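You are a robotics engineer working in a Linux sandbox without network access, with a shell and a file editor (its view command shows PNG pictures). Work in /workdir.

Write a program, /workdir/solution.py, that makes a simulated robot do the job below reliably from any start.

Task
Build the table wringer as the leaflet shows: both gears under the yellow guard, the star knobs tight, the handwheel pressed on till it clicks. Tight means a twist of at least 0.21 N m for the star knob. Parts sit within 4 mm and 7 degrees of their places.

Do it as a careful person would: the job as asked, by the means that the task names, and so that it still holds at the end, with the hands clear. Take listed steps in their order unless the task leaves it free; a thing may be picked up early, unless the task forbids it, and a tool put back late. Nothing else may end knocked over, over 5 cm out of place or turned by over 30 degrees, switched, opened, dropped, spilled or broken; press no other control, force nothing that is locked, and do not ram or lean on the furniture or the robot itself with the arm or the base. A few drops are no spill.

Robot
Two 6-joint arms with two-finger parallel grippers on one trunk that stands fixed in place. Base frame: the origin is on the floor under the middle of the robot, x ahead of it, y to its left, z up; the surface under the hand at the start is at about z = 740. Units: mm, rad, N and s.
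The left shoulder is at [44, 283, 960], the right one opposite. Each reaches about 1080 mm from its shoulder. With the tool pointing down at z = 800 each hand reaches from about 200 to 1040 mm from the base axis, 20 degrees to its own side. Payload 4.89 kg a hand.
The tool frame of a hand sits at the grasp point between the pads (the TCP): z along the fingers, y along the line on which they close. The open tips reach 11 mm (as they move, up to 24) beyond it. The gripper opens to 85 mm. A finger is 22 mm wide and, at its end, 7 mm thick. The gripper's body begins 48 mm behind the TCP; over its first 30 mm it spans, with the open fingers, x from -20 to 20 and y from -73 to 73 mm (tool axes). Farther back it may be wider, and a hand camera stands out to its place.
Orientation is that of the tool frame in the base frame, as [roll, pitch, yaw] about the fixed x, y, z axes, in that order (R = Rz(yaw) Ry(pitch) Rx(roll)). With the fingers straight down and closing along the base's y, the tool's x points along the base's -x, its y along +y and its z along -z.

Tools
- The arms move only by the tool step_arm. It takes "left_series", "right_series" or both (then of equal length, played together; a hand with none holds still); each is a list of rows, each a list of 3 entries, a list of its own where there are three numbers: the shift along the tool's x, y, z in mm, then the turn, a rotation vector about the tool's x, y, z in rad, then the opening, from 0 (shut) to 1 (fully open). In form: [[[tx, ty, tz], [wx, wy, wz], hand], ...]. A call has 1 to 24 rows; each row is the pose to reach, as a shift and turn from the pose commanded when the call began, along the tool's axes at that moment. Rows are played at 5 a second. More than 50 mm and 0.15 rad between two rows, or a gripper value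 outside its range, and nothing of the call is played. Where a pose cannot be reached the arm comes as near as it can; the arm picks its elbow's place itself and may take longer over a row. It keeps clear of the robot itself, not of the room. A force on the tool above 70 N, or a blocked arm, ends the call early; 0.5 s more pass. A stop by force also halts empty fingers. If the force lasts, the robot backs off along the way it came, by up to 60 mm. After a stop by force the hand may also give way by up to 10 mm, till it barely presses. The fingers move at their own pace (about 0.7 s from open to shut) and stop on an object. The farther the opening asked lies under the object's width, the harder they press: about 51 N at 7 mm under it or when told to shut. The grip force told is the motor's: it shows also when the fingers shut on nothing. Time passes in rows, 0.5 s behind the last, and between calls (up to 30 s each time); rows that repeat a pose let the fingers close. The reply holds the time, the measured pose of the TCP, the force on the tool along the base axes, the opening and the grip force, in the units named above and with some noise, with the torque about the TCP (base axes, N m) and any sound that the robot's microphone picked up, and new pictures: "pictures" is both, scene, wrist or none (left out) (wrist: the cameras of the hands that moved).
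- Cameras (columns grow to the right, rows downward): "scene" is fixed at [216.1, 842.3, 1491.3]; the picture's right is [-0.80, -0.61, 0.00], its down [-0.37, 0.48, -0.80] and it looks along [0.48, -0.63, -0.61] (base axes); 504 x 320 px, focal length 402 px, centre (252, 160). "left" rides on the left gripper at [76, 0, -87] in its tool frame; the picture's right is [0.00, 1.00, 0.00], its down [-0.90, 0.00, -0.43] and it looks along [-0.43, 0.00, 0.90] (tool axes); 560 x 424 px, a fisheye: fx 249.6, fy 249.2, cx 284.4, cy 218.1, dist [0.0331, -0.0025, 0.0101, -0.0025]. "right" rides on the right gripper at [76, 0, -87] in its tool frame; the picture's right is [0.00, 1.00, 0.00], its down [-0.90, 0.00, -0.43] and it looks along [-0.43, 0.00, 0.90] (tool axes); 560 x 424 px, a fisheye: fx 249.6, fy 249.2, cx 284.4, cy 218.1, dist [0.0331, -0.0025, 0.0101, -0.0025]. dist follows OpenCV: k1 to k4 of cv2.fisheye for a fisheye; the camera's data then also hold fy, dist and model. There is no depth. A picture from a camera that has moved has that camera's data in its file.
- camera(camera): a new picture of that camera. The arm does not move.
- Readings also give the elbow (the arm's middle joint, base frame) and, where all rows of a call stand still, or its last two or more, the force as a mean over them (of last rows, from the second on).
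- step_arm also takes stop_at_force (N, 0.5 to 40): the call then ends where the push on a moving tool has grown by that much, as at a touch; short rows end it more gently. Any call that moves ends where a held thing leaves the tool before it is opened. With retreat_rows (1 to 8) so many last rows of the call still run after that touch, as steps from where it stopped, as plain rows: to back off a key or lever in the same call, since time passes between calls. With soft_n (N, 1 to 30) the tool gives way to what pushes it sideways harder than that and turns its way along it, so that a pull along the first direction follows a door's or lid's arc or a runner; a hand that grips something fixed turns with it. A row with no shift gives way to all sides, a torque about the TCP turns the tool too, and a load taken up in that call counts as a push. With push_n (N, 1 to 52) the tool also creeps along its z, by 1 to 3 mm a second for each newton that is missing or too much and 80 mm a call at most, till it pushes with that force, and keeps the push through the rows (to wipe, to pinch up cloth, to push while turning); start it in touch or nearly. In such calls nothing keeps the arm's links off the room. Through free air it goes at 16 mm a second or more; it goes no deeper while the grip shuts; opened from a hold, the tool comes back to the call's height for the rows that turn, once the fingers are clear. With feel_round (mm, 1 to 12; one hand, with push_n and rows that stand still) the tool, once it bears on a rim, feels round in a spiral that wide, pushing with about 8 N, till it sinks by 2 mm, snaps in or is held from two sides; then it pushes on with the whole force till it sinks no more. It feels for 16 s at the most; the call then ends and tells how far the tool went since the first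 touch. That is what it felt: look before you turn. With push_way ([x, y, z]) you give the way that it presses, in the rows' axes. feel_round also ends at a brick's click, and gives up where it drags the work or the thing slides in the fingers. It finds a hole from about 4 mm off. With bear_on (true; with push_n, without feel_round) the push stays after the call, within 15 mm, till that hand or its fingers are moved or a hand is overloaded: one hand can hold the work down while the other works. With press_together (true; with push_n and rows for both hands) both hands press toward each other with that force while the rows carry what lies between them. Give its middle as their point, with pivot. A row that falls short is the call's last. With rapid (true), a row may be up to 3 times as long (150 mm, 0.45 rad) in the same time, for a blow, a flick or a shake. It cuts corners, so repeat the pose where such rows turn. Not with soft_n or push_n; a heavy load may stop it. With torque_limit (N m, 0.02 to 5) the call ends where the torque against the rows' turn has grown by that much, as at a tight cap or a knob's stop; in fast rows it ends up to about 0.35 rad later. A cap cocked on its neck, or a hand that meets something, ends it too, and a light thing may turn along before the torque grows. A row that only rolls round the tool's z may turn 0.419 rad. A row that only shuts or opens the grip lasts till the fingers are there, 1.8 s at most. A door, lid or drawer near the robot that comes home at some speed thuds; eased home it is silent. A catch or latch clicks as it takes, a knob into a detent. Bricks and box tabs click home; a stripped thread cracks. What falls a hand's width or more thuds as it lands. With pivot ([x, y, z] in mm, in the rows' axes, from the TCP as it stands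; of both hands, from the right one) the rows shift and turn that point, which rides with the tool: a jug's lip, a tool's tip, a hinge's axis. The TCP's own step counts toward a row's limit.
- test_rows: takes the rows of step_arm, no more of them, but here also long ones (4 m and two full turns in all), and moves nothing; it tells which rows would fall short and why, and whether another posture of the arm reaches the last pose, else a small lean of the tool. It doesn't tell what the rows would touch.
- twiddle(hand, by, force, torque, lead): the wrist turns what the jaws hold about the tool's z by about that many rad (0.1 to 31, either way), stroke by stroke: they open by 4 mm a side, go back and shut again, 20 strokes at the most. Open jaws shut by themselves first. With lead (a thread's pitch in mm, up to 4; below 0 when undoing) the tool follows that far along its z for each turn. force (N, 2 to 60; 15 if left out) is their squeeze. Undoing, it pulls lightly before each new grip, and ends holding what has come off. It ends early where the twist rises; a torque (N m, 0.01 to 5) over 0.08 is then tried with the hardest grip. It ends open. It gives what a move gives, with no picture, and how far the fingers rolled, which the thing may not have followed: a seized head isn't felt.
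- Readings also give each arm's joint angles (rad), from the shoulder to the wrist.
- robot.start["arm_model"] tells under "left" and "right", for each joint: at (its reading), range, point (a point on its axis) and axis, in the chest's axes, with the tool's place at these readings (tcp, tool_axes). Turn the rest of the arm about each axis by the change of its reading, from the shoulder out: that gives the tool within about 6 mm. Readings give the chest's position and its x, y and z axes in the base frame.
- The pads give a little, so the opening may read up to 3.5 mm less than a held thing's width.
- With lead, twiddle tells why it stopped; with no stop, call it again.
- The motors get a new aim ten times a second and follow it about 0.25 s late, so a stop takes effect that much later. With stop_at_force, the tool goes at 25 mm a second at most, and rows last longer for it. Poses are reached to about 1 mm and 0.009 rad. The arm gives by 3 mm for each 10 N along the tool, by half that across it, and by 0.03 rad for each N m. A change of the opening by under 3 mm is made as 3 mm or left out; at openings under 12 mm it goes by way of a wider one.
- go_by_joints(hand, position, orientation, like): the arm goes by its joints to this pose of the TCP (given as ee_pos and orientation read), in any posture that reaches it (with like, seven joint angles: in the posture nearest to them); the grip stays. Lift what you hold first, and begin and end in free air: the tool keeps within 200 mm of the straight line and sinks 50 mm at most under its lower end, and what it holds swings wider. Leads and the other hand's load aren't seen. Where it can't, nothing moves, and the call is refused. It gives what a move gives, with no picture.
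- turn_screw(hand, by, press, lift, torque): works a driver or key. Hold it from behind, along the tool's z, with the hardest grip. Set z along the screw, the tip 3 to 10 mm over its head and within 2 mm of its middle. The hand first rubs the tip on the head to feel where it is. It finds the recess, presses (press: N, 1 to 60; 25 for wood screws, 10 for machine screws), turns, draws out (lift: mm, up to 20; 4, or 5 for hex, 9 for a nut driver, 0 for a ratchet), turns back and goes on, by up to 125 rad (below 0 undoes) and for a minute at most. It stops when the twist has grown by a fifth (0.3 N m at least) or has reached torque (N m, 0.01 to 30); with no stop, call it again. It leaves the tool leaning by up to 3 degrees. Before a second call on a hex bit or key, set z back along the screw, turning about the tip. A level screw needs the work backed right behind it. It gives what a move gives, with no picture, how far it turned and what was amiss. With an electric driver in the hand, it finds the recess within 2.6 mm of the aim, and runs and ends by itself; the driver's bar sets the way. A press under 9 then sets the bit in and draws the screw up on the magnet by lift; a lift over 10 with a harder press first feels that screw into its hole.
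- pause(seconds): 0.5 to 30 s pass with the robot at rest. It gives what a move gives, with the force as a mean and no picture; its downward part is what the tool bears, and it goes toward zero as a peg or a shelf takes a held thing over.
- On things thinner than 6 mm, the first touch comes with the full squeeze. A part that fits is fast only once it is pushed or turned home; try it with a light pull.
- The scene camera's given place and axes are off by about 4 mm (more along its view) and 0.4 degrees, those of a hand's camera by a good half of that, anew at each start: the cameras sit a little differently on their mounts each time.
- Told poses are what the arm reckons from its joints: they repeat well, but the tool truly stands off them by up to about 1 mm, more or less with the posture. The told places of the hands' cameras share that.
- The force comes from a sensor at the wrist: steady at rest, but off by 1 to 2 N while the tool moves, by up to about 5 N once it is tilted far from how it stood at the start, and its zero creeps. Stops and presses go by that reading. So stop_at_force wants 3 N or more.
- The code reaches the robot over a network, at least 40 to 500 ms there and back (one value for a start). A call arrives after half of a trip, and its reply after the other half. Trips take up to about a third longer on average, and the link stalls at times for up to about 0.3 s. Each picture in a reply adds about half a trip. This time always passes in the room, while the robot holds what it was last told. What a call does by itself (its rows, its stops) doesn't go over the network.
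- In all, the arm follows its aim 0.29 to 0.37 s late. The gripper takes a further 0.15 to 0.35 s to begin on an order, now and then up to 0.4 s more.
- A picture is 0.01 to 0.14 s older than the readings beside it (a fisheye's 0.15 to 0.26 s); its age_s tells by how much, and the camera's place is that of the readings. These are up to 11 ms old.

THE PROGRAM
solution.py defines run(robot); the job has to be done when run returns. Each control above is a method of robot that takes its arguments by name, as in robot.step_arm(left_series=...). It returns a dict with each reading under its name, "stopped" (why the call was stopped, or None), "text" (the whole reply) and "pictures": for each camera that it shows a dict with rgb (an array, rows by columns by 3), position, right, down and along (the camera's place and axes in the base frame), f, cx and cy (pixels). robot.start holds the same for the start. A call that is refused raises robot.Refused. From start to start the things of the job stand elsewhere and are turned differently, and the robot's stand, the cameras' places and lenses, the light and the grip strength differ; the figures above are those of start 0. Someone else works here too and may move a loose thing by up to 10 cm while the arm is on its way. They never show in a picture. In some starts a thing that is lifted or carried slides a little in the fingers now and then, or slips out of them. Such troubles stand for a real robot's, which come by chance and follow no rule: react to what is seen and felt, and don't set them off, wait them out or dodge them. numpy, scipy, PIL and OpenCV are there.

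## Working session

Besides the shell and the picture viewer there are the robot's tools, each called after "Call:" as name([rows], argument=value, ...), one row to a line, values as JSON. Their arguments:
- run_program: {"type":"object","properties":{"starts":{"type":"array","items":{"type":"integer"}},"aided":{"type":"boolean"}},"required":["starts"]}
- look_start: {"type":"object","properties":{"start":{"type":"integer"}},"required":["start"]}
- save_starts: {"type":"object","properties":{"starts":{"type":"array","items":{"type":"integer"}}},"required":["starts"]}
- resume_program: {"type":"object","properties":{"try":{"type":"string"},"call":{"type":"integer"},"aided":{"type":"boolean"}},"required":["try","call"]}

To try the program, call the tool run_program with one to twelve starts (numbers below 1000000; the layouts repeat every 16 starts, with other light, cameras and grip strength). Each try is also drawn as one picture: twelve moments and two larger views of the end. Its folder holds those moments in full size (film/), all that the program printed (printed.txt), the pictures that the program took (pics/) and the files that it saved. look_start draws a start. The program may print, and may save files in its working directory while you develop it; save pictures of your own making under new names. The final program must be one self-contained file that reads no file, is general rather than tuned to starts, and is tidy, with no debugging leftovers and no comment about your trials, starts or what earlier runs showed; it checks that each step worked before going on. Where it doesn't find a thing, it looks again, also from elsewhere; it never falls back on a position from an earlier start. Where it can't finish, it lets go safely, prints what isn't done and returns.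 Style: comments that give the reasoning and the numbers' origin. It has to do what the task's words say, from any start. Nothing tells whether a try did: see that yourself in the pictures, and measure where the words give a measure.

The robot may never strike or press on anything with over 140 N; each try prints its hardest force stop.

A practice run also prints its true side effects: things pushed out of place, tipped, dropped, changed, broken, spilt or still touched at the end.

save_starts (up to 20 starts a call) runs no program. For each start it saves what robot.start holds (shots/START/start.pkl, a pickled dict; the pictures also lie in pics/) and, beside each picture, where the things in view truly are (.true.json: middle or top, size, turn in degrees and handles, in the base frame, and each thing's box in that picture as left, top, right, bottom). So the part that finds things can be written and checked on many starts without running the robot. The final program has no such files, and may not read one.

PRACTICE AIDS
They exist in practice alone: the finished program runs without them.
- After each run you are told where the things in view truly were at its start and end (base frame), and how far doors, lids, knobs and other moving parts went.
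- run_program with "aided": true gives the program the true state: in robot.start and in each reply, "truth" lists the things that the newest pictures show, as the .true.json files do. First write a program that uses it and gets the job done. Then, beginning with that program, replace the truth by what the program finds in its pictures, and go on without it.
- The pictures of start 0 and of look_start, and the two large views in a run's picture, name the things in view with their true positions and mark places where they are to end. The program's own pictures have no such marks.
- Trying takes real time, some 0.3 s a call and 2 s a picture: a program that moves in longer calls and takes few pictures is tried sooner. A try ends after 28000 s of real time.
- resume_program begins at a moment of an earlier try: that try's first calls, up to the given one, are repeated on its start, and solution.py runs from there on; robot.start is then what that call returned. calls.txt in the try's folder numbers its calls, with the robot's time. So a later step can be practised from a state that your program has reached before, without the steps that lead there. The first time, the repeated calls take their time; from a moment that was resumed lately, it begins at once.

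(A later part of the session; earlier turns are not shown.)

```bash
cd /workdir/dev; sed -n 331,620p src/85_build.py
```

```text
            self.let_go(arm)
            self.place_frame(self.frame.pose)

    def tighten(self, arm, axis):
        """Screws a knob down by strokes round its stud; unlike the wrist's roll, they allow a leaning hand."""
        first = aim = arm.pose
        turned, running = 0.0, []

        def tool(angle):
            sunk = min(THREAD, turned * PITCH / (2 * np.pi))
            return shift(-sunk * Z) @ about(axis, turn(-angle * Z)) @ first

        def torque():
            return arm.moment[2] + np.cross((arm.pose[:3, 3] - axis) / 1000, arm.force)[2]

        def stroke(opening, angles):
            """Gripping, the hand is held off its aim; so the rows count from that, unless it was stopped."""
            nonlocal aim
            arm.asked, poses = opening, [tool(angle) for angle in angles]
            aim = poses[-1] if arm.play(poses, origin=aim, rapid=True) else arm.pose

        def swing_back():
            angle = yaw_of(first @ inv(aim))
            stroke(KNOB_WIDTH + 10, np.linspace(angle, 0, 7))

        for _ in range(32):  # 18 strokes bring it down
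            stroke(KNOB_WIDTH - 2, [*np.linspace(0, STROKE, 7), STROKE])  # so light a grip slips before harm is done
            turned += STROKE
            running.append(torque())
            swing_back()
            if running[-1] > np.median(running) + 0.13 or len(running) > 21:
                stroke(KNOB_WIDTH + 10, [0] * 3)
                zero = torque()
                stroke(0, [0])
                for angle in np.arange(1, 17) * 0.025:
                    stroke(0, [angle] * 3)
                    if torque() - zero >= TWIST:
                        return
                swing_back()
        raise Trouble("the star knob does not get tight")

    # ---- the feed boards

    def pinch_for(self, arm, spots, seat, far):
        """For poses of a board, the best way for an arm to pinch it there and at its seat, and the cost."""
        def cost(pose, hold, height):
            tools = np.vstack([way_through(height * Z), way_through(20 * (arm.sense * pose[:3, 0] + Z))]) @ pose @ hold
            if effort(arm, tools) == np.inf:
                return np.inf
            return effort(arm, tools) + nearness(self.gaps(arm, arm.joints(tools), 0, self.loose(BOARD), alone=True))

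        holds, prices = pinches(arm.sense, far)
        prices += [cost(seat, hold, (OVER_KNOBS if far else OVER_PINS) - LEG_TOP) for hold in holds]
        costs = np.array([[price + cost(spot, hold, 60) if price < np.inf else price
                           for hold, price in zip(holds, prices)] for spot in spots])
        return holds[costs.argmin(1)], costs.min(1)

    def lay_on_rest(self, seat, far):
        """Brings a board to the rollers' rest, now empty, where both hands get at its ends."""
        rest = square(self.rest.pose)
        for board in self.loose(BOARD):  # an earlier try may have left one there
            x, y, z = carry(inv(rest), board.pose[:3, 3])
            if (abs(x) < 30 and abs(y) < 45 and abs(z - 13.5) < 3 and board.pose[2, 2] > 0.998
                    and all(self.pinch_for(arm, [square(board.pose)], seat, far)[1] < np.inf for arm in self.arms)):
                return board
        # A board lies firmly on two neighbouring ribs of each rail; these pairs are 32.5 mm apart.
        spots = np.array([rest @ shift(0, (a + b) / 2, 13.5) @ turn(np.arctan2(b - a, 138) * Z) @ shift(along * X)
                          for a, b in itertools.product((-32.5, 0, 32.5), repeat=2) for along in (-22, 0, 22)])
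        prices = (norm(spots[:, :3, 3] - rest[:3, 3]) / 100
                  + sum(self.pinch_for(arm, spots, seat, far)[1] for arm in self.arms))
        move = self.fetch(BOARD, (spots[:, None] @ BOARD.copies).reshape(-1, 4, 4), np.repeat(prices, 2), UP)
        self.set_down(move.arm, move.goal)
        return move.part

    def fit_board(self, far):
        seat = square(self.frame.pose) @ shift(0, LEG_Y if far else -LEG_Y, LEG_TOP)
        if self.fell_into_place(BOARD, inv(self.frame.pose) @ seat @ BOARD.copies):
            return
        board = self.lay_on_rest(seat, far)
        board.pose = square(board.pose)
        board.hints = [board.pose, seat]
        holds = [self.pinch_for(arm, [board.pose], seat, far)[0][0] for arm in self.arms]
        seat, height = inv(self.frame.pose) @ seat, OVER_KNOBS if far else OVER_PINS
        for arm, hold in sorted(zip(self.arms, holds), key=lambda pair: pair[0].pose[2, 3]):
            arm.asked = 0
            self.travel(arm, board.pose @ shift(arm.sense * 20, 0, 20) @ hold)
        board.pose, found = fit(board.shape, board.pose, [arm.look() for arm in self.arms],
                                [3, 3, 1, 0.002, 0.002, 0.03], (8, 6, 4, 3, 2, 1.5), self.besides(board))
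        if found < LIKELY:
            raise Trouble("the feed board is not where it was put")
        pair = Pair(self, board, holds)
        try:
            pair.close()
            pair.carry(self.frame.pose @ seat @ shift(0, 2 if far else -2, 32), height)
            pair.thread(seat)
        except Trouble:
            pair.put_back(height)
            raise
        finally:
            pair.open()
        self.check_seat(board, seat, [arm.look() for arm in self.arms])
        for arm in self.arms:
            self.park(arm)

    # ---- the handwheel

    def hang_wheel(self):
        """Slides the wheel onto its shaft; turned by 50 degrees or so, the hand clears the post."""
        out = self.frame.pose[:3, 0]
        if self.fell_into_place(WHEEL, WHEEL_SEATS):
            return
        move = self.fetch(WHEEL, self.frame.pose @ WHEEL_SEATS, 0, way_through(45 * out))
        place = inv(self.frame.pose) @ move.goal
        move.part.hints.append(move.goal)
        for arm in self.arms:
            arm.clicks = 0
        self.enter(move.arm, place, 28 * out, 17 * out, slack=4)
        self.let_go(move.arm)
        self.check_seat(move.part, place, [move.arm.look()])

    def touch(self, arm, point, end):
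        """Brings an arm's shut fingertips, along the frame's x, against a point at one end of it."""
        out = end * self.frame.pose[:3, 0]
        tools = shift(12 * out) @ self.frame.pose @ poke(point, end)
        _, tool = self.access(arm, None, Grip(np.eye(4)), tools, 0, way_through(30 * out))
        if tool is None:
            raise Trouble("the hands cannot get at both ends of the frame")
        arm.asked = 0
        self.travel(arm, shift(30 * out) @ tool)
        arm.line(tool)
        if arm.line(shift(-18 * out) @ tool, 4, stop_at_force=5):
            arm.line(shift(30 * out) @ tool)
            raise Trouble("the fingertips did not meet the wringer")

    def press_wheel(self):
        """One hand backs the frame, which would slide at about 40 N; the other presses on the hub."""
        out = self.frame.pose[:3, 0]
        backing, pressing = self.arms if out[1] < 0 else self.arms[::-1]
        if any(arm.clicks for arm in self.arms):
            return
        self.park(backing)
        self.touch(pressing, carry(WHEEL_SEAT, 6.7 * X), 1)
        try:
            self.touch(backing, (-157.5, 0, 32), -1)
            for force in (16, 23, 30, 37, 44, 51):
                pressing.push(-out, force)
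                if pressing.clicks:
                    return
            raise Trouble("the handwheel does not click")
        finally:
            for arm, end in (pressing, 1), (backing, -1):
                arm.line(shift(40 * end * out) @ arm.pose)

    # ---- all of it

    def attempt(self, job):
        """Does one step.  After a mishap it frees the hands, looks over the table and tries again."""
        self.tried.clear()
        for number in range(6):
            try:
                if number:
                    self.free_hands()
                    if self.area:
                        self.recheck()
                job()
                return True
            except Exception as trouble:  # a refused call too; whatever it was, the hands are freed next
                print("Trouble:", trouble)
        return False

    def jobs(self):
        return ([("finding the parts", self.survey), ("placing the frame", self.bring_frame)]
                + [(step.kind.name, functools.partial(self.insert, step)) for step in STEPS]
                + [(step.kind.name, functools.partial(self.fit_knob, step)) for step in KNOB_STEPS]
                + [("far feed board", functools.partial(self.fit_board, True)),
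                   ("near feed board", functools.partial(self.fit_board, False)),
                   ("handwheel", self.hang_wheel), ("pressing the handwheel on", self.press_wheel)])


class Pair:
    """Both hands, with a board between their shut fingertips."""

    def __init__(self, bench, board, holds):
        self.bench, self.arms, self.board = bench, bench.arms, board
        self.start, self.holds = board.pose, holds
        self.in_hands = [inv(hold) for hold in holds]
        self.holes = [arm.sense * LEG_X * X for arm in self.arms]

    def points(self):
        """Where the board's two holes are, each by the reckoning of the arm next to it."""
        return np.array([carry(arm.pose @ in_hand, hole)
                         for arm, in_hand, hole in zip(self.arms, self.in_hands, self.holes)])

    def pressing(self):
        left, right = self.points()
        return norm(right - left) > 2 * LEG_X - 10 and all(
            arm.sense * arm.force @ unit(right - left) > 3 for arm in self.arms)

    def press(self, ways):
        self.bench.both(ways, 0, press_together=True, push_n=18)

    def close(self):
        self.bench.both([between(arm.pose, self.start @ shift(arm.sense * 6 * X) @ hold, count=3)
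                         for arm, hold in zip(self.arms, self.holds)], 0)
        for _ in range(2):  # a call closes the hands by some 7 mm each
            self.press([[arm.pose] * 2 for arm in self.arms])
        if not self.pressing():
            raise Trouble("the hands did not meet the feed board")
        excess = norm(np.subtract(*self.points())) - 2 * LEG_X  # of the fingertips' model over the truth
        self.in_hands = [in_hand @ shift(-arm.sense * excess / 2 * X) for arm, in_hand in zip(self.arms, self.in_hands)]

    def move(self, targets, step=12.0):
        """Takes the two holes to two points, with the hands moving as one body."""
        now = self.points()
        start = shift(now.mean(0))
        end = shift(targets.mean(0)) @ turn(np.cross(unit(now[1] - now[0]), unit(targets[1] - targets[0])))
        count = len(between(start, end, step, 0.04))
        way = np.array([start @ untwist(twist(inv(start) @ end) * share)  # eased, or one hand runs ahead
                        for share in np.sin(np.arange(1, count + 1) / count * np.pi / 2) ** 2])
        self.press([np.vstack([way, [end]]) @ inv(start) @ arm.pose for arm in self.arms])
        self.board.pose = self.arms[0].pose @ self.in_hands[0]
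        if not self.pressing():
            raise Trouble("the feed board fell from between the hands")

    def carry(self, goal, height):
        """Up to a height over the table, across, and down to a pose."""
        targets = carry(goal, np.array(self.holes))
        for points in self.points(), targets:
            self.move(np.c_[points[:, :2], [TABLE + height] * 2])
            self.sight()
        self.move(targets)

    def sight(self):
        """Measures, for each hand, how the board lies before it; gives the pictures."""
        views, others = [arm.look() for arm in self.arms], self.bench.besides(self.board)
        for i, (arm, view) in enumerate(zip(self.arms, views)):
            guess = arm.pose @ self.in_hands[i]
            pose, found = fit(self.board.shape, guess, [view], [1.5, 1.5, 1.5, 0.05, 0.02, 0.02],
                              (6, 4, 3, 2, 1.5), others, axes=guess @ shift(arm.sense * 90, 0, 4))
            if found >= PRESENT:
                self.in_hands[i], self.board.pose = inv(arm.pose) @ pose, pose
        return views

    def thread(self, seat):
        """Lowers the board over the pins of its two legs."""
        for nudge in (0, 0), (0, 1.5), (0, -1.5), (1.5, 0), (-1.5, 0):
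            pins = []
            for view, hole in zip(self.sight(), self.holes):
                self.bench.sight_frame([view])
                pins.append(carry(self.bench.frame.pose @ seat, hole + [*nudge, 0]))
            pins = np.array(pins)
            self.move(pins + 16 * Z)
            self.move(pins + 14 * Z)  # the pins stand 11 mm high
            before = [arm.force[2] for arm in self.arms]
            self.move(pins + 7 * Z, 3)
            if all(arm.force[2] - zero < 4 for arm, zero in zip(self.arms, before)):
                self.move(pins - Z, 3)
                return
            self.move(pins + 32 * Z)
        raise Trouble("the feed board does not go over its pins")

    def put_back(self, height):
        if self.pressing():
            self.carry(self.start, height)
        self.board.pose = self.start

    def open(self):
        left, right = self.points()
        self.bench.both([between(arm.pose, shift(18 * (arm.sense * unit(right - left) + Z)) @ arm.pose, count=3)
                         for arm in self.arms], 0)


def run(robot):
    builder = Builder(robot)
    jobs = builder.jobs()
    while jobs and builder.attempt(jobs[0][1]):
        print("Done:", jobs.pop(0)[0])
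    builder.attempt(builder.free_hands)
    if jobs:
        print("Not done:", ", ".join(name for name, _ in jobs))
```

```bash
cd /workdir/dev; cat dbg.py x4.py; cat mm.sh mc2.sh sm.sh sd.sh; cat t.py; ls
```

```text
# ======================= development hooks (not part of the final program)
import pickle,sys,time,traceback
NAMES={'black pressure block':BLACK,'drip pan':PAN,'star knob':KNOB,'red spring':SPRING,'yellow gear guard':GUARD,'blue roller':BLUE,'bronze bearing block':BRONZE,'top bar':BAR,'feed board':BOARD,'cream roller':CREAM,'wringer frame':FRAME}
KINDS={k.name:k for k in list(NAMES.values())+[WHEEL]}
np.set_printoptions(precision=2,suppress=True,linewidth=200)
def from_truth(t):
    k=NAMES[t['name']]; yaw=t['yaw']*DEG-(np.pi/2 if 'roller' in t['name'] else 0)
    P=on_table(*t['centre'][:2],yaw,k.rest); return Part(k,P@shift(-k.shape.middle*[1,1,0]))
def six(T): s=twist(T); return np.r_[s[:3],s[3:]/DEG].round(1).tolist()
ROOM=[]; TR=[None]
def log(*a):
    if TR[0] is None: TR[0]=open('trace.txt','w')
    print(*a,file=TR[0],flush=True)
class Logged:
    def __init__(s,r): s.r=r; s.start=r.start; s.n=0; s.t=0; s.Refused=r.Refused; s.truth=r.start.get('truth')
    def __getattr__(s,k):
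        f=getattr(s.r,k)
        def g(**a):
            s.n+=1; o=f(**a); s.t=o.get('t',s.t); s.truth=o.get('truth',s.truth)
            if k=='camera': return o
            sides=[x for x in('left','right') if x+'_series' in a or a.get('hand')==x]
            opt=' '.join(f'{x[0]}{len(v)}' if 'series' in x else f'{x}={v}' for x,v in a.items() if x!='push_way')
            fr=sys._getframe(1); names=[]
            while fr and len(names)<2:
                if fr.f_code.co_name not in('play_together','play','line','both','press','w'): names.append(fr.f_code.co_name)
                fr=fr.f_back
            extra={x:v for x,v in o.items() if not x.startswith(('left_','right_','left joint','right joint','chest','pictures','truth','text','stopped','taken')) and x!='t'}
            log(f"  {s.n} t={s.t} {'<'.join(names)} {opt} "+' '.join(f"p={o[x+'_ee_pos']} f={o[x+'_contact_force']} o={o[x+'_opening']} g={o[x+'_gripper_force']}"+(f" m={o[x+'_moment']}" if {'tighten','thread_roller','slide_in'}&set(names) else '') for x in sides)+(f" STOP={str(o.get('stopped'))[:150]}" if o.get('stopped') else '')+(f' EXTRA={extra}' if extra else ''))
            return o
        return g
VIEWLOG=[]
_look=Arm.look
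def look(arm):
    v=_look(arm); v.call=arm.robot.n
    VIEWLOG.append(dict(call=v.call,truth=arm.robot.truth,side=arm.side,tool=v.tool,opening=v.opening,mount=arm.mount,load=arm.load.kind.name if arm.load else None,in_hand=arm.in_hand,lost=[bool(t.hints) for t in ROOM[0].things if isinstance(t,Part)] if ROOM else [],things=[(t.kind.name,t.pose) for t in ROOM[0].things if isinstance(t,Part)] if ROOM else []))
    pickle.dump(VIEWLOG,open('views.pkl','wb')); return v
Arm.look=look
_fit=fit
def fit(shape,pose,views,*a,**k):
    P,f=_fit(shape,pose,views,*a,**k); who=sys._getframe(1).f_code.co_name
    if who not in('<genexpr>','<listcomp>','best_fit','free_fit','sits','vote') and ROOM:
        log(f" FIT {who} {[x.name for x in KINDS.values() if x.shape is shape][0]} {[v.call for v in views]} {f:.2f} d={six(inv(pose)@P)}")
    return P,f
def wrap(cls,name,after):
    f=getattr(cls,name)
    def w(s,*a,**k):
        r=f(s,*a,**k); after(s,r,*a); return r
    setattr(cls,name,w)
def _move(s,m,*a):
    with np.errstate(all='ignore'): T=m.goal@m.tool; log(f" MOVE {m.part.kind.name} {m.arm.side} cost {m.cost:.1f} from {six(m.part.pose)} to {six(m.goal)} leans {np.degrees(np.arccos(-(m.part.pose@m.tool)[2,2])):.0f} {np.degrees(np.arccos(-T[2,2])):.0f} skew {norm(m.grip.skew)/DEG:.0f}")
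_grasp=Hands.grasp
def grasp(s,m,*a): _move(s,m); return _grasp(s,m,*a)
Hands.grasp=grasp
_push=Hands.push
def push(s,m): log(f" PUSH {m.part.kind.name} {m.arm.side} cost {m.cost:.2f} from {m.part.middle.round()} by {(m.goal-m.part.pose)[:3,3].round()} lean {np.degrees(np.arccos(-(m.part.pose@m.tool)[2,2])):.0f}"); return _push(s,m)
Hands.push=push
_print=print
def print(*a,**k):
    if len(a)>1 and isinstance(a[1],Exception) and not isinstance(a[1],Trouble): log('TROUBLE EXC',repr(a[1])[:200]); log(traceback.format_exc())
    _print(*a,**k)
wrap(Bench,'find',lambda s,r,k,v:log(f' FOUND {k.name} {six(r)} views {len(v)}'))
wrap(Builder,'station',lambda s,r,*a:log(f' STATION {six(s.frame.pose)} -> {six(r[0])} clear {[p.kind.name for p in r[1]]}'))
wrap(Builder,'slide_in',lambda s,r,arm,place,*a:log(f' SLIDE {arm.load.kind.name} {r} {six(inv(s.frame.pose@place)@arm.load.pose)}'))
def _seat(s,r,part,*a):
    for t in s.robot.truth or []:
        if NAMES.get(t['name'],WHEEL if t['name']=='red handwheel' else None) is part.kind and norm(t['centre']-part.middle)<60: log(f" TRUTH {t['name']} {carry(inv(s.frame.pose),np.array(t['centre']))-carry(part.seat,part.shape.middle)} tilt {t['tilt']}")
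wrap(Builder,'check_seat',_seat)
def truth_of(s,part):
    T=[t for t in s.robot.truth or [] if NAMES.get(t['name'],WHEEL if t['name']=='red handwheel' else None) is part.kind]
    return T
def _sought(s,r,part,*a):
    r=part.pose
    m=carry(r,part.shape.middle); T=sorted(truth_of(s,part),key=lambda t:norm(t['centre']-m))[:1]
    log(f" SOUGHT {part.kind.name} mid {m.round(1)} up {r[2,:3].round(2)} tilt {np.degrees(np.arccos(np.clip(r[2,2],-1,1))):.0f} | "+' '.join(f"err {(m-t['centre']).round(1)} tilt {t['tilt']}" for t in T))
wrap(Bench,'seek',_sought)
_ff=free_fit
def free_fit(kind,g,v,k):
    t0=time.process_time(); r=_ff(kind,g,v,k); log(f" FREEFIT {kind.name} {len(g)} guesses {[x.call for x in v]} {r[1]:.2f} at {carry(r[0],kind.shape.middle).round()} up {r[0][2,:3].round(2)} {time.process_time()-t0:.0f}s"); return r
wrap(Builder,'sits',lambda s,r,p,v:log(f' SITS {p.kind.name} {r}'))
_sl=Bench.sight_load
def sight_load(s,arm,v):
    P=arm.load.pose; _sl(s,arm,v); d=six(inv(P)@arm.load.pose)
    if max(map(abs,d))>2.5: log(' LOAD moved',d)
Bench.sight_load=sight_load
class _P(pickle.Pickler):
    def persistent_id(s,o):
        if isinstance(o,type) and globals().get(o.__name__) is o: return 'c'+o.__name__
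        if isinstance(o,Kind): return 'k'+o.name
        if isinstance(o,Logged): return 'robot'
        for k in KINDS.values():
            if o is k.shape: return 's'+k.name
def checkpoint(room):
    room.tried.clear()
    with open(f'state{room.robot.n}.pkl','wb') as f: _P(f).dump(room)
def restore(robot,run,n,now=None):
    robot=Logged(robot); robot.n=now or n
    class U(pickle.Unpickler):
        def persistent_load(s,i): return robot if i=='robot' else globals()[i[1:]] if i[0]=='c' else KINDS[i[1:]] if i[0]=='k' else KINDS[i[1:]].shape
    room=U(open(f'/workdir/runs/{run}/state{n}.pkl','rb')).load(); ROOM.append(room); room.tried=collections.Counter()
    if now:
        for a in room.arms: a.read(robot.start); a.asked=a.opening
    for t in room.things:
        if isinstance(t,Part):
            t.colour=t.kind.colour
            if not hasattr(t,'laid_out'): t.laid_out=t.taken_from
    return room
_init=Trouble.__init__
def _tinit(s,*a): _init(s,*a); log('TROUBLE',*a)
Trouble.__init__=_tinit
RESUME=None; LAST=99
def run(robot):
    if RESUME: b=restore(robot,*RESUME)
    else: b=Builder(Logged(robot)); b.done=0; ROOM.append(b)
    jobs=b.jobs(); t0=time.process_time()
    while b.done<min(LAST,len(jobs)):
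        log('JOB',b.done,jobs[b.done][0],'call',b.robot.n,'t',b.robot.t,'cpu',round(time.process_time()-t0)); checkpoint(b)
        if not b.attempt(jobs[b.done][1]): print('Not done:',jobs[b.done][0],'call',b.robot.n); break
        b.done+=1
    b.attempt(b.free_hands); print('jobs done',b.done,'of',len(jobs))

# slip test: let a carried part fall somewhere on its way
CHANCE=0.45; DROPPED=set(); RNG=[]
_travel=Room.travel
def travel(s,arm,goal):
    if not RNG: RNG.append(np.random.default_rng(int(abs(arm.pose[0,3]*1000))+arm.robot.n))
    if arm.load and sys._getframe(1).f_code.co_name in('bring_over','set_down') and s.done not in DROPPED:
        way=s.route(arm,goal)
        if way is not None and len(way)>3:
            DROPPED.add(s.done)
            if RNG[0].random()<(CHANCE+.25 if arm.load.kind.long or arm.load.kind is WHEEL else CHANCE):
                arm.play(way[:RNG[0].integers(1,len(way))])
                part=arm.load; log(' DROP',part.kind.name,'at',part.middle.round()); arm.load=None; w=arm.asked; arm.grip(arm.opening+4); arm.grip(w); arm.load=part
                raise Trouble('dropped on purpose')
    _travel(s,arm,goal)
Room.travel=travel
#!/bin/bash
cd /workdir/dev; A=(); B=(); i=0; for n in "$@"; do if (( i++ % 2 )); then B+=($n); else A+=($n); fi; done
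(OMP_NUM_THREADS=1 python mock.py ${A[@]} > /tmp/ma.txt 2>&1 &  OMP_NUM_THREADS=1 python mock.py ${B[@]} > /tmp/mb.txt 2>&1; wait); cat /tmp/ma.txt /tmp/mb.txt | grep -v -e Done -e 'jobs done 19' -e RuntimeW -e 'if m: T' | sed 's/, 740.0, -\?0.0, -\?0.0//g'
#!/bin/bash
# mc2.sh first last
export OMP_NUM_THREADS=1; cd /workdir/dev; m=$(( ($1+$2)/2 )); python mc.py $1 $m > /tmp/mca.txt 2>&1 & python mc.py $m $2 > /tmp/mcb.txt 2>&1; wait; cat /tmp/mca.txt /tmp/mcb.txt > /tmp/mc$1.out; grep -v " ok " /tmp/mc$1.out | sed 's/no grip brings.*its pla\S*//' | cut -c1-150; grep -c " ok " /tmp/mc$1.out
#!/bin/bash
# short summary of runs: sm.sh 030
for r in /workdir/runs/$1*; do echo == $(basename $r); python - $r <<'PY'
import sys,re
out=[];last=0
for l in open(sys.argv[1]+'/trace.txt'):
    m=re.match(r'  (\d+) t=',l)
    if m: last=int(m[1])
    if l.startswith('JOB'): m=re.match(r'JOB (\d+) (.*) call (\d+) t (\S+)',l); out.append(f'\n J{m[1]} {m[2][:6]} c{m[3]}' if out and out[-1].startswith(' !') else f' J{m[1]} {m[2][:6]} c{m[3]}')
    elif l.startswith('TROUBLE'): out.append(f' !{last} '+l[8:70].strip())
    elif l.startswith(' TRUTH'):
        v=[float(x) for x in re.search(r'\[(.*)\]',l)[1].split()]; t=int(l.split()[-1])
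        d=sum(x*x for x in v)**.5
        if d>2.8 or 4<t<85: out.append(f' <{l[7:].strip()}>')
    elif l.startswith(' SLIDE') and 'False' in l: out.append(' (noslide)')
print(''.join(out))
PY
done
#!/bin/bash
for r in /workdir/runs/$1*; do echo == $(basename $r); grep -E "^JOB|DROP|FREEFIT|SOUGHT|RESULT|TROUBLE|MOVE|PUSH|LOAD|no move" $r/trace.txt | sed -E 's/ MOVE .* (left|right) cost (\S+) from .* to \[([^,]*), ([^,]*), ([^,]*),.*leans (.*) skew.*/  mv \1 \2 ->\3,\4,\5 \6/; s/(FREEFIT|SOUGHT) [a-z ]*( [0-9]| mid)/\1\2/; s/  +/ /g' | cut -c1-150; done
from ev import *
from scipy.optimize import minimize
run='040_start67'; V={v.call:v for v in views(run)}; rest=stands(run)[0]; vs=[V[c] for c in(936,938,941,949,951,954)]
def model(w=9.5,L=55.7,h=7.5,H=13.5,r0=13.3,r1=51.7,rw=4,sw=11.5,sh=4,x=69):
    return Shape([box(span(w,s*x),span(L),(0,h)) for s in BOTH]+[box(span(w,s*x),span(rw,t*r),(h,H)) for s in BOTH for t in BOTH for r in(r0,r1)]+[box(span(x-w),span(sw),(0,sh))])
sh=model(); board=Part(BOARD,[P for n,P in V[949].log['things'] if n=='feed board' and P[2,3]<760][0])
R=sorted((S._fit(sh,rest.pose@shift(dx,dy,0)@turn(a*DEG*Z),vs[:3],FLAT,(8,6,4,3)) for dx in(5,10) for dy in(-62,-56) for a in(16,19,22)),key=lambda r:-r[1])
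P=R[0][0]; print(six(inv(rest.pose)@P),[round(r[1],2) for r in R[:5]])
p=dict(w=9.5,L=55.7,h=7.5,H=13.5,r0=13.3,r1=51.7,rw=4,sw=11.5,sh=4,x=69)
for it in range(2):
  for k in p:
    c=[(S._fit(model(**{**p,k:p[k]+d}),P,vs[:3],FLAT,(3,2,1.5))[1],p[k]+d) for d in(-1.5,-.7,0,.7,1.5)]; p[k]=round(max(c)[1],1)
  print(p,max(c))
sh=model(**p); P=S._fit(sh,P,vs[:3],FLAT)[0]
save(grid([draw(v,[(sh,P)],2)[200:800,200:1000] for v in vs[:2]],2))
build.sh
crop.py
dbg.py
e.py
ed.py
eng.py
ev.py
ev2.py
ex.py
fr.pkl
geo.py
lay.py
lib.py
lu.py
mc.py
mc2.sh
mm.sh
mock.py
models.py
pf.py
sd.sh
sheet.py
show.py
show2.py
sm.sh
src
src_old
src_v030
src_v032
src_v033
src_v034
src_v038
st.py
t.py
t2.py
t3.py
t_guard.py
tr.py
trace.txt
views.txt
views_survey13.txt
vw.py
wheels.pkl
x1.py
x2.py
x4.py
xlib.py
```

```bash
cd /workdir/dev; ./sd.sh 040_start67 | tail -45; cat ed.py; cat ev.py | head -70
```

```text
 FREEFIT 66 guesses [1230, 1232, 1235] 0.70 at [732. -49. 744.] up [-0. -0. 1.] 13s
 SOUGHT mid [732.4 -49.2 744. ] up [-0. -0. 1.] tilt 0 | err [ 0.4 -0.2 0. ] tilt 0
 PUSH feed board left cost 0.22 from [732. -49. 744.] by [ 6. 14. 0.] lean 0
 FREEFIT 66 guesses [1243, 1245, 1248] 0.70 at [732. -49. 744.] up [-0. -0. 1.] 15s
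 SOUGHT mid [732.3 -49.3 744. ] up [-0. -0. 1.] tilt 0 | err [ 0.3 -0.3 0. ] tilt 0
 PUSH feed board left cost 0.22 from [732. -49. 744.] by [ 6. 14. 0.] lean 0
 FREEFIT 66 guesses [1256, 1258, 1261] 0.71 at [732. -49. 744.] up [0. 0. 1.] 14s
 SOUGHT mid [732.3 -49.2 744. ] up [0. 0. 1.] tilt 0 | err [ 0.3 -0.2 0. ] tilt 0
TROUBLE no grip brings a feed board to its place
 FREEFIT 65 guesses [1273, 1276, 1279] 0.73 at [732. -49. 744.] up [-0. 0. 1.] 13s
 SOUGHT mid [732.2 -49.4 744. ] up [-0. 0. 1.] tilt 0 | err [ 0.2 -0.4 0. ] tilt 0
 PUSH feed board left cost 0.22 from [732. -49. 744.] by [ 6. 14. 0.] lean 0
 FREEFIT 66 guesses [1288, 1290, 1293] 0.69 at [732. -49. 744.] up [ 0. -0. 1.] 13s
 SOUGHT mid [732.1 -49. 744. ] up [ 0. -0. 1.] tilt 0 | err [ 0.1 -0. -0. ] tilt 0
 PUSH feed board left cost 0.22 from [732. -49. 744.] by [ 6. 14. 0.] lean 0
 FREEFIT 66 guesses [1301, 1303, 1306] 0.69 at [732. -49. 744.] up [-0. -0. 1.] 13s
 SOUGHT mid [732.4 -49.2 744. ] up [-0. -0. 1.] tilt 0 | err [ 0.4 -0.2 0. ] tilt 0
 PUSH feed board left cost 0.22 from [732. -49. 744.] by [ 6. 14. 0.] lean 0
 FREEFIT 66 guesses [1314, 1316, 1319] 0.70 at [732. -49. 744.] up [-0. -0. 1.] 14s
 SOUGHT mid [732.5 -49.3 744. ] up [-0. -0. 1.] tilt 0 | err [ 0.5 -0.3 -0. ] tilt 0
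 PUSH feed board left cost 0.22 from [732. -49. 744.] by [ 6. 14. 0.] lean 0
 FREEFIT 66 guesses [1327, 1329, 1332] 0.69 at [732. -49. 744.] up [-0. -0. 1.] 13s
 SOUGHT mid [732.5 -49.2 744. ] up [-0. -0. 1.] tilt 0 | err [ 0.5 -0.2 -0. ] tilt 0
 PUSH feed board left cost 0.22 from [732. -49. 744.] by [ 6. 14. 0.] lean 0
 FREEFIT 66 guesses [1340, 1342, 1345] 0.70 at [732. -49. 744.] up [-0. -0. 1.] 14s
 SOUGHT mid [732.5 -49.3 744. ] up [-0. -0. 1.] tilt 0 | err [ 0.5 -0.3 0. ] tilt 0
TROUBLE no grip brings a feed board to its place
 FREEFIT 65 guesses [1357, 1360, 1363] 0.73 at [732. -49. 744.] up [-0. 0. 1.] 12s
 SOUGHT mid [732.3 -49.5 744. ] up [-0. 0. 1.] tilt 0 | err [ 0.3 -0.5 0. ] tilt 0
 PUSH feed board left cost 0.22 from [732. -49. 744.] by [ 6. 14. 0.] lean 0
 FREEFIT 66 guesses [1372, 1374, 1377] 0.68 at [732. -49. 744.] up [0. 0. 1.] 13s
 SOUGHT mid [732.2 -49.3 744. ] up [0. 0. 1.] tilt 0 | err [ 0.2 -0.3 0. ] tilt 0
 PUSH feed board left cost 0.22 from [732. -49. 744.] by [ 6. 14. 0.] lean 0
 FREEFIT 66 guesses [1385, 1387, 1390] 0.69 at [733. -49. 744.] up [-0. -0. 1.] 13s
 SOUGHT mid [732.8 -49.1 744. ] up [-0. -0. 1.] tilt 0 | err [ 0.8 -0.1 -0. ] tilt 0
 PUSH feed board left cost 0.22 from [733. -49. 744.] by [ 6. 14. 0.] lean 0
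 FREEFIT 66 guesses [1398, 1400, 1403] 0.70 at [733. -49. 744.] up [-0. -0. 1.] 13s
 SOUGHT mid [732.7 -49.2 744. ] up [-0. -0. 1.] tilt 0 | err [ 0.7 -0.2 -0. ] tilt 0
 PUSH feed board left cost 0.22 from [733. -49. 744.] by [ 6. 14. 0.] lean 0
 FREEFIT 66 guesses [1411, 1413, 1416] 0.70 at [733. -49. 744.] up [-0. -0. 1.] 14s
 SOUGHT mid [732.6 -49.2 744. ] up [-0. -0. 1.] tilt 0 | err [ 0.6 -0.2 0. ] tilt 0
 PUSH feed board left cost 0.22 from [733. -49. 744.] by [ 6. 14. 0.] lean 0
 FREEFIT 66 guesses [1424, 1426, 1429] 0.70 at [733. -49. 744.] up [-0. -0. 1.] 14s
 SOUGHT mid [732.6 -49.2 744. ] up [-0. -0. 1.] tilt 0 | err [ 0.6 -0.2 -0. ] tilt 0
TROUBLE no grip brings a feed board to its place
def sub(p,a,b):
    p='/workdir/dev/'+p; s=open(p).read(); assert s.count(a)>=1,(p,a); open(p,'w').write(s.replace(a,b))
def cut(p,a,b,new):
    p='/workdir/dev/'+p; s=open(p).read(); i=s.index(a); j=s.index(b,i); open(p,'w').write(s[:i]+new+s[j:])
BASE,SHAPES,HAND,VIEW,ARM,PARTS,SEARCH,ROOM,BENCH,HANDS,BUILD=['src/'+n+'.py' for n in '10_base 20_shapes 30_hand 40_view 50_arm 60_parts 65_search 70_room 75_bench 80_handling 85_build'.split()]
# offline evaluation of free_fit on the logged close views
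from vw import *
import solution as S, re, os, time
def stands(run):
    n=sorted(int(f[5:-4]) for f in os.listdir(f'/workdir/runs/{run}') if f.startswith('state'))[1]
    class R: start={}; Refused=None
    b=restore(R,run,n); S.ROOM.clear()
    return [t for t in b.things if not isinstance(t,Part)]
def cases(run):
    V={v.call:v for v in views(run)}; st=stands(run)
    for l in open(f'/workdir/runs/{run}/trace.txt'):
        m=re.match(r' FREEFIT (.*) \d+ guesses \[(.*?)\] (\S+) at \[(.*?)\]',l)
        if m and m[2]:
            vs=[V[int(c)] for c in m[2].split(',')]; k=KINDS[m[1]]; place=np.array(m[4].split(),float)
            known=[Part(KINDS[n],P) for n,P in vs[-1].log['things']]
            lost=vs[-1].log.get('lost')
            known=([t for t,l in zip(known,lost) if not l] if lost else [t for t in known if t.kind is not k or k.count>1])+st
            T=[t for v in vs for t in v.log['truth'] or [] if NAMES.get(t['name'],WHEEL if t['name']=='red handwheel' else None) is k]
            yield k,vs,place,known,T,float(m[3])
if __name__=='__main__':
  for run in sys.argv[1:]:
    for k,vs,place,known,T,old in cases(run):
        if os.environ.get('K') and not re.search(os.environ['K'],k.name) or os.environ.get('C') and str(vs[0].call) not in os.environ['C'].split(','): continue
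        t0=time.time(); near=[t for t in known if norm(t.middle-place)<350]
        G=first_guesses(k,place,vs,near); t1=time.time()-t0
        P,m=S._ff(k,G,vs,near) if G else (None,0)
        if P is None: print(run,k.name,[v.call for v in vs],'none'); continue
        mid=carry(P,k.shape.middle); t=min(T,key=lambda t:norm(t['centre']-mid),default=None)
        f=fit(k.shape,P,vs,[.01]*3+[1e-4]*3,(1.5,),near)[1]
        print(run[4:],k.name,[v.call for v in vs],'old %.2f merit %.2f found %.2f'%(old,m,f),mid.round(),'tilt %.0f'%np.degrees(np.arccos(np.clip(P[2,2],-1,1))),'|',*( [(mid-t['centre']).round(1),t['tilt']] if t and norm(mid-t['centre'])<60 else ['FALSE']),len(G),'%.0fs %.0fs'%(t1,time.time()-t0),flush=True)
```

```bash
cd /workdir/dev; cat mock.py mc.py; cat lu.py; cat lib.py | head -60
```

```text
# kinematic stand-in for the robot with perfect sight: tests the planning only
import sys,pickle,os; sys.path.insert(0,'/workdir')
import solution as S, numpy as np
from solution import *
from scipy.spatial.transform import Rotation
from lay import things
WH={}
class Mock:
    Refused=ZeroDivisionError
    def __init__(s,start): s.start=pickle.load(open(f'/workdir/shots/{start}/start.pkl','rb')); s.start['truth']=[]; s.t=0
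    def step_arm(s,**k):
        o=dict(stopped=None,text='')
        for a in S.ROOM[0].arms:
            rows=k.get(a.side+'_series'); P=a.pose
            if rows:
                assert len(rows)<=24; last=a.pose; n=len(rows)
                for r in rows:
                    P=a.pose@untwist(np.r_[r[0],r[1]]); d=twist(inv(last)@P); last=P
                    m=3 if k.get("rapid") else 1; assert norm(d[:3])<=50*m and norm(d[3:])<=.15*m,d
                    if np.isnan(a.joints(P)).any(): log('UNREACHABLE',a.side,six(P))
                    elif 'press_together' in k or sys._getframe(3).f_code.co_name=='both':
                        g=S.ROOM[0].gaps(a,a.joints(P)[None],a.asked,S.ROOM[0].loose(BOARD)+[S.ROOM[0].frame]*(not S.ROOM[0].done>2),alone=True)[0]
                        if g<4: log('GAP',a.side,round(g,1),six(P))
            op=a.asked
            fr=sys._getframe(1); grasping=False
            while fr:
                if fr.f_code.co_name in('grasp','_grasp') and 'grip' in fr.f_locals: a.width=fr.f_locals['grip'].width; grasping=True
                if fr.f_code.co_name=='drag_frame' and 'holds' in fr.f_locals: a.width=13
                if fr.f_code.co_name=='touch' and k.get('stop_at_force'): o['stopped']='touch'
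                if fr.f_code.co_name=='press_wheel' and k.get('push_n',0)>25: o['heard']='snap'
                fr=fr.f_back
            if a.asked==0 and S.ROOM[0].done>=2 and not a.load and not grasping: a.width=0
            if op<getattr(a,"width",0): op=a.width
            o.update({a.side+'_ee_pos':P[:3,3].round(1).tolist(),a.side+'_orientation':Rotation.from_matrix(P[:3,:3]).as_euler('xyz').tolist(),a.side+'_contact_force':[0,0,0],a.side+'_moment':[0,0,0],a.side+'_opening':op,a.side+'_gripper_force':50})
        s.t+=.2*n+1; o['t']=round(s.t,1)
        return o
class V: call=0
Arm.look=lambda a:V()
S.fit=lambda shape,pose,*a,**k:(pose,.8)
Bench.sight_load=lambda *a:None; Bench.seek=lambda s,p,v:setattr(p,'hints',[])
Pair.pressing=lambda s:True
def tighten(s,arm,axis):
    for a in np.linspace(0,STROKE,7):
        if np.isnan(arm.joints(about(axis,turn(-a*Z))@arm.pose)).any(): log('UNREACHABLE stroke')
Builder.tighten=tighten; Builder.gauge_pan=lambda *a:None
def survey(s):
    s.things=[from_truth(t) for t in things(START) if t['name'] in NAMES]; s.frame=[t for t in s.things if t.kind is FRAME][0]
    s.things.append(Part(WHEEL,pickle.load(open('/workdir/dev/wheels.pkl','rb'))[START]))
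    s.rest=stand(ROLLER_REST,s.loose(BLUE)+s.loose(CREAM)); s.things+=[s.rest,stand(BOARD_REST,s.loose(BOARD)),stand(WHEEL_REST,s.loose(WHEEL))]
    p=np.vstack([t.balls[:,:2] for t in s.things]); s.area=p.min(0),np.minimum(p.max(0),[1060,np.inf])
Builder.survey=survey
def attempt(s,job):
    try: job(); return True
    except Trouble as t: print('   TROUBLE',t); return False
Builder.attempt=attempt
if __name__=='__main__':
    import time
    for START in map(int,sys.argv[1:]):
        os.makedirs(f'/tmp/m{START}',exist_ok=True); os.chdir(f'/tmp/m{START}'); S.ROOM.clear(); S.TR[0]=None; t0=time.time(); S.run(Mock(START))
        L=open('trace.txt').read().splitlines(); import re
        print(START,*[l for l in L if 'STATION' in l],f'{time.time()-t0:.0f}s t={S.ROOM[0].robot.t}')
        print('    ',' '.join(f"{m[1].replace('star ','').replace('feed ','')[:4]}:{m[2][0]}{m[3]}/{m[4]}"+(f"d{float(m[0].split('to [')[1].split(',')[2])-776:.0f}" if 'bronze' in m[1] else '') for m in (re.search(r'MOVE (.*) (left|right) cost (\S+) .* leans \d+ (\d+).*',l) for l in L) if m))
        for l in [l for l in L if l.startswith(('UNREACH','GAP'))][:4]: print('    ',l)
        sys.stdout.flush()
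# Monte Carlo: a part has fallen somewhere along its way; is there a plan?   mc.py first last
import sys,time,re
from ex import *
JOBS=[2,3,4,5,6,7,8,9,10,11,12,13,14,15,16,17]
def case(seed):
    rng=np.random.default_rng(seed); n=int(rng.integers(16)); job=int(rng.choice(JOBS if seed<1000 or seed>=2000 else [2,3,7,8,9,10,13,14]))
    b=load(n,job); S.TR[0]=open(f'/tmp/mc_{seed}.txt','w')
    steps=STEPS+KNOB_STEPS
    kind=steps[job-2].kind if job<15 else BOARD if job<17 else WHEEL
    seat=b.frame.pose@(steps[job-2].seat if job<15 else WHEEL_SEAT if job==17 else np.eye(4))
    part=b.loose(kind)[rng.integers(len(b.loose(kind)))]; others=b.besides(part)
    for _ in range(300):
        u=np.clip(rng.uniform(-.3,1.15),0,1); xy=(1-u)*part.middle[:2]+u*seat[:2,3]+rng.normal(0,35,2)
        if seed>=1000: xy=seat[:2,3]+rng.normal(0,50,2)
        lie=kind.lies[rng.integers(len(kind.lies))]
        for floor in 0,14:
            P=on_table(*xy,rng.uniform(0,7),floor)@shift(-carry(lie,kind.shape.middle)*[1,1,0])@lie
            if floor and b.frame.gaps(np.array([[*xy,TABLE+14,0]]))[0]>1: continue
            if clearance(kind.shape,shift(.3*Z)@P,others)>0 and xy[0]>610 and all(t.gaps(np.array([[*carry(P,kind.shape.middle),0]]))[0]>0 for t in others): break
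        else: continue
        break
    else: return None
    part.pose=P
    for t in b.loose(kind):          # the hard case: it is the last of its kind
        if t is not part and job in(3,8,10,14,16): pass
        elif t is not part: t.kind_was=t.kind; t.seat=inv(b.frame.pose)@t.pose
    return n,job,b,part
if __name__=='__main__':
  for seed in (range(int(sys.argv[1]),int(sys.argv[2])) if len(sys.argv)==3 else map(int,sys.argv[2:])):
    c=case(seed)
    if not c: continue
    n,job,b,part=c; t0=time.process_time(); P=part.pose; res='ok'
    near=min((t.gaps(np.c_[carry(P,part.shape.points),np.zeros(len(part.shape.points))]).min(),nm(t)) for t in b.besides(part))
    loc=carry(inv(square(b.frame.pose)),part.middle).round()
    b.tried=collections.Counter()
    try: b.jobs()[job][1]()
    except Trouble as t: res='FAIL '+str(t)[:40]
    S.TR[0].flush(); moves=''.join(x[0] for x in re.findall('MOVE|PUSH',open(f'/tmp/mc_{seed}.txt').read()))
    print(seed,f'L{n} J{job}',part.kind.name,'at',part.kind and carry(P,part.shape.middle).round()[:2],'fr',loc,'up',P[2,:3].round(1),f'near {near[0]:.0f} {near[1]}',res,f'{moves} {time.process_time()-t0:.0f}s',flush=True)
# how well do lumps separate true parts from clutter?  (all loose parts of a colour are taken as lost)
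from ev import *
import glob
def sets(run):
    V=views(run); st=stands(run); out=[]
    for i in range(16,len(V)-3):
        if norm(V[i].tool[:3,3]-[830,480,1030])<6 and norm(V[i+3].tool[:3,3]-[790,-170,1030])<6:
            key=np.round([P[:3,3]/30 for n,P in V[i].log['things']]).tobytes()
            if not out or out[-1][0]!=key: out.append((key,V[i:i+4]))
    return [o[1] for o in out[::max(1,len(out)//3)]][:3],st
def score(kind,views,known):
    L={}
    def tr(f,e,a):
        if e=='line' and 'clouds' in f.f_locals and 'S' not in L: L['S']=f.f_locals['score'].copy(); L['g']=f.f_locals['grid']
        return tr if f.f_code.co_name=='lumps' else None
    sys.settrace(tr); lumps(kind,views,known,[np.zeros(3)]); sys.settrace(None); return L['S'],L['g']
if __name__=='__main__':
  kind=KINDS[sys.argv[1]]
  for run in sorted(glob.glob('/workdir/runs/'+sys.argv[2])):
    run=run.split('/')[-1]; SS,st=sets(run)
    for vs in SS:
        T={tuple(t['centre']) for v in vs for t in v.log['truth'] if t['name'] in NAMES and NAMES[t['name']].colour==kind.colour}
        known=[Part(KINDS[n],P) for (n,P),l in zip(vs[0].log['things'],vs[0].log['lost']) if not l]
        known=[t for t in known if not(t.colour==kind.colour and t.middle[2]<775)]+st; T=np.array([t for t in T if t[2]<775]).reshape(-1,3)
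        sc,g=score(kind,vs,known); true=[]; false=[]
        for t in T: m=norm(g[...,:2]-t[:2])<45; true.append(sc[m].max()); sc[norm(g[...,:2]-t[:2])<60]=0
        for _ in range(4):
            i=np.unravel_index(sc.argmax(),sc.shape)
            if sc[i]>.15: false.append('%.2f@%d,%d,%d'%(sc[i],*g[i]))
            sc[norm(g[...,:2]-g[i][:2])<60]=0
        print(run[-2:],vs[0].call,np.sort(true),*false,flush=True)
"""Builds the table wringer in the order of its leaflet.

Every part has a small solid model.  The hand cameras find a part by its colour
and then fit the model's edges to the picture; the same models keep the arms
clear of things when grips and paths are chosen.  Lengths are mm, angles rad,
poses 4 x 4 matrices in the base frame.
"""
import collections
import functools
import itertools

import cv2
import numpy as np
from scipy import ndimage
from scipy.spatial import ConvexHull
from scipy.spatial.distance import cdist
from scipy.spatial.transform import Rotation

TABLE = 740.0  # height of the table top, from the robot's description
X, Y, Z = np.eye(3)
DEG = np.pi / 180


class Trouble(Exception):
    """A step did not work; it may be tried again."""


# ---------------------------------------------------------------- poses

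def shift(*way):
    """A pure shift, given as one vector or as three numbers."""
    pose = np.eye(4)
    pose[:3, 3] = np.ravel(way)
    return pose


def turn(vector):
    """A pure turn, given as a rotation vector."""
    pose = np.eye(4)
    pose[:3, :3] = cv2.Rodrigues(np.array(vector, float))[0]
    return pose


def inv(pose):
    return np.linalg.inv(pose)


def carry(pose, points):
    """Points given in the frame of a pose, in the frame round it."""
    return points @ pose[:3, :3].T + pose[:3, 3]


def carry_balls(poses, balls):
    """Balls (x, y, z, radius) that ride with a pose, or with each of several."""
    middles = balls[:, :3] @ np.swapaxes(poses[..., :3, :3], -1, -2) + poses[..., None, :3, 3]
    return np.concatenate([middles, np.broadcast_to(balls[:, 3:], (*middles.shape[:-1], 1))], -1)


def twist(pose):
    """A pose as six numbers: its shift and its rotation vector."""
```

```bash
cd /workdir/dev; ./sd.sh 040_start67 | grep -n -E "JOB|DROP|PUSH|TROUBLE" | head -60; ls /workdir/runs/040_start67 | head -30; cat /workdir/runs/040_start67/printed.txt | head -20
```

```text
2:JOB 0 finding the parts call 0 t 0 cpu 0
3:JOB 1 placing the frame call 45 t 110.7 cpu 28
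4:JOB 2 bronze block call 68 t 172.9 cpu 39
6: DROP bronze block at [804. 203. 879.]
7:TROUBLE dropped on purpose
13:TROUBLE the star knob was not found again
17:JOB 3 bronze block call 187 t 482.4 cpu 101
19:TROUBLE the star knob is not where it was
26:TROUBLE the star knob was not found again
28:TROUBLE the star knob is not where it was
36: DROP bronze block at [770. 466. 804.]
37:TROUBLE dropped on purpose
44:JOB 4 drip pan call 420 t 1141.7 cpu 302
46: DROP drip pan at [981. 245. 787.]
47:TROUBLE dropped on purpose
51:JOB 5 cream roller call 470 t 1278.5 cpu 326
53: DROP cream roller at [791. -20. 924.]
54:TROUBLE dropped on purpose
58:JOB 6 blue roller call 516 t 1399.4 cpu 354
60: DROP blue roller at [838. 7. 986.]
61:TROUBLE dropped on purpose
65:JOB 7 black block call 564 t 1530.9 cpu 382
67:JOB 8 black block call 579 t 1566.2 cpu 388
69: DROP black block at [ 945. -222. 851.]
70:TROUBLE dropped on purpose
80:JOB 9 spring call 658 t 1778.1 cpu 449
82:JOB 10 spring call 673 t 1812.2 cpu 455
84:JOB 11 guard call 688 t 1842.3 cpu 458
86:JOB 12 top bar call 702 t 1868.2 cpu 459
88: DROP top bar at [ 783. 37. 1029.]
89:TROUBLE dropped on purpose
93:JOB 13 star knob call 747 t 1991.2 cpu 487
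95:JOB 14 star knob call 803 t 2144.3 cpu 489
97:JOB 15 far feed board call 859 t 2297.9 cpu 496
99: DROP feed board at [717. -56. 903.]
100:TROUBLE dropped on purpose
104:JOB 16 near feed board call 928 t 2485.2 cpu 545
105: PUSH feed board left cost 0.22 from [735. -56. 752.] by [ 0. 15. 0.] lean 20
108: PUSH feed board left cost 0.22 from [734. -43. 751.] by [ 0. -15. 0.] lean 20
111: PUSH feed board left cost 0.21 from [733. -51. 744.] by [-6. 14. 0.] lean 20
114: PUSH feed board left cost 0.21 from [732. -50. 744.] by [-6. 14. 0.] lean 40
117: PUSH feed board left cost 0.22 from [732. -49. 744.] by [ 6. 14. 0.] lean 0
120:TROUBLE no grip brings a feed board to its place
123: PUSH feed board left cost 0.22 from [731. -50. 744.] by [ 6. 14. 0.] lean 0
126: PUSH feed board left cost 0.22 from [731. -50. 744.] by [ 6. 14. 0.] lean 0
129: PUSH feed board left cost 0.22 from [731. -50. 744.] by [ 6. 14. 0.] lean 0
132: PUSH feed board left cost 0.22 from [731. -50. 744.] by [ 6. 14. 0.] lean 0
135: PUSH feed board left cost 0.22 from [732. -49. 744.] by [ 6. 14. 0.] lean 0
138:TROUBLE no grip brings a feed board to its place
141: PUSH feed board left cost 0.22 from [732. -49. 744.] by [ 6. 14. 0.] lean 0
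144: PUSH feed board left cost 0.22 from [732. -49. 744.] by [ 6. 14. 0.] lean 0
147: PUSH feed board left cost 0.22 from [732. -49. 744.] by [ 6. 14. 0.] lean 0
150: PUSH feed board left cost 0.22 from [732. -49. 744.] by [ 6. 14. 0.] lean 0
153: PUSH feed board left cost 0.22 from [732. -49. 744.] by [ 6. 14. 0.] lean 0
156:TROUBLE no grip brings a feed board to its place
159: PUSH feed board left cost 0.22 from [732. -49. 744.] by [ 6. 14. 0.] lean 0
162: PUSH feed board left cost 0.22 from [732. -49. 744.] by [ 6. 14. 0.] lean 0
165: PUSH feed board left cost 0.22 from [732. -49. 744.] by [ 6. 14. 0.] lean 0
168: PUSH feed board left cost 0.22 from [732. -49. 744.] by [ 6. 14. 0.] lean 0
171: PUSH feed board left cost 0.22 from [732. -49. 744.] by [ 6. 14. 0.] lean 0
calls.txt
film
film.png
pics
printed.txt
solution.py
state0.pkl
state187.pkl
state420.pkl
state45.pkl
state470.pkl
state516.pkl
state564.pkl
state579.pkl
state658.pkl
state673.pkl
state68.pkl
state688.pkl
state702.pkl
state747.pkl
state803.pkl
state859.pkl
state928.pkl
trace.txt
views.pkl
Trouble: dropped on purpose
Trouble: the star knob was not found again
Trouble: the star knob is not where it was
Trouble: the star knob was not found again
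Trouble: the star knob is not where it was
Trouble: dropped on purpose
Trouble: dropped on purpose
Trouble: dropped on purpose
Trouble: dropped on purpose
Trouble: dropped on purpose
Trouble: dropped on purpose
Trouble: dropped on purpose
Trouble: no grip brings a feed board to its place
Trouble: no grip brings a feed board to its place
Trouble: no grip brings a feed board to its place
Trouble: no grip brings a feed board to its place
Trouble: no grip brings a feed board to its place
Trouble: no grip brings a feed board to its place
Not done: near feed board call 1429
jobs done 16 of 19
```

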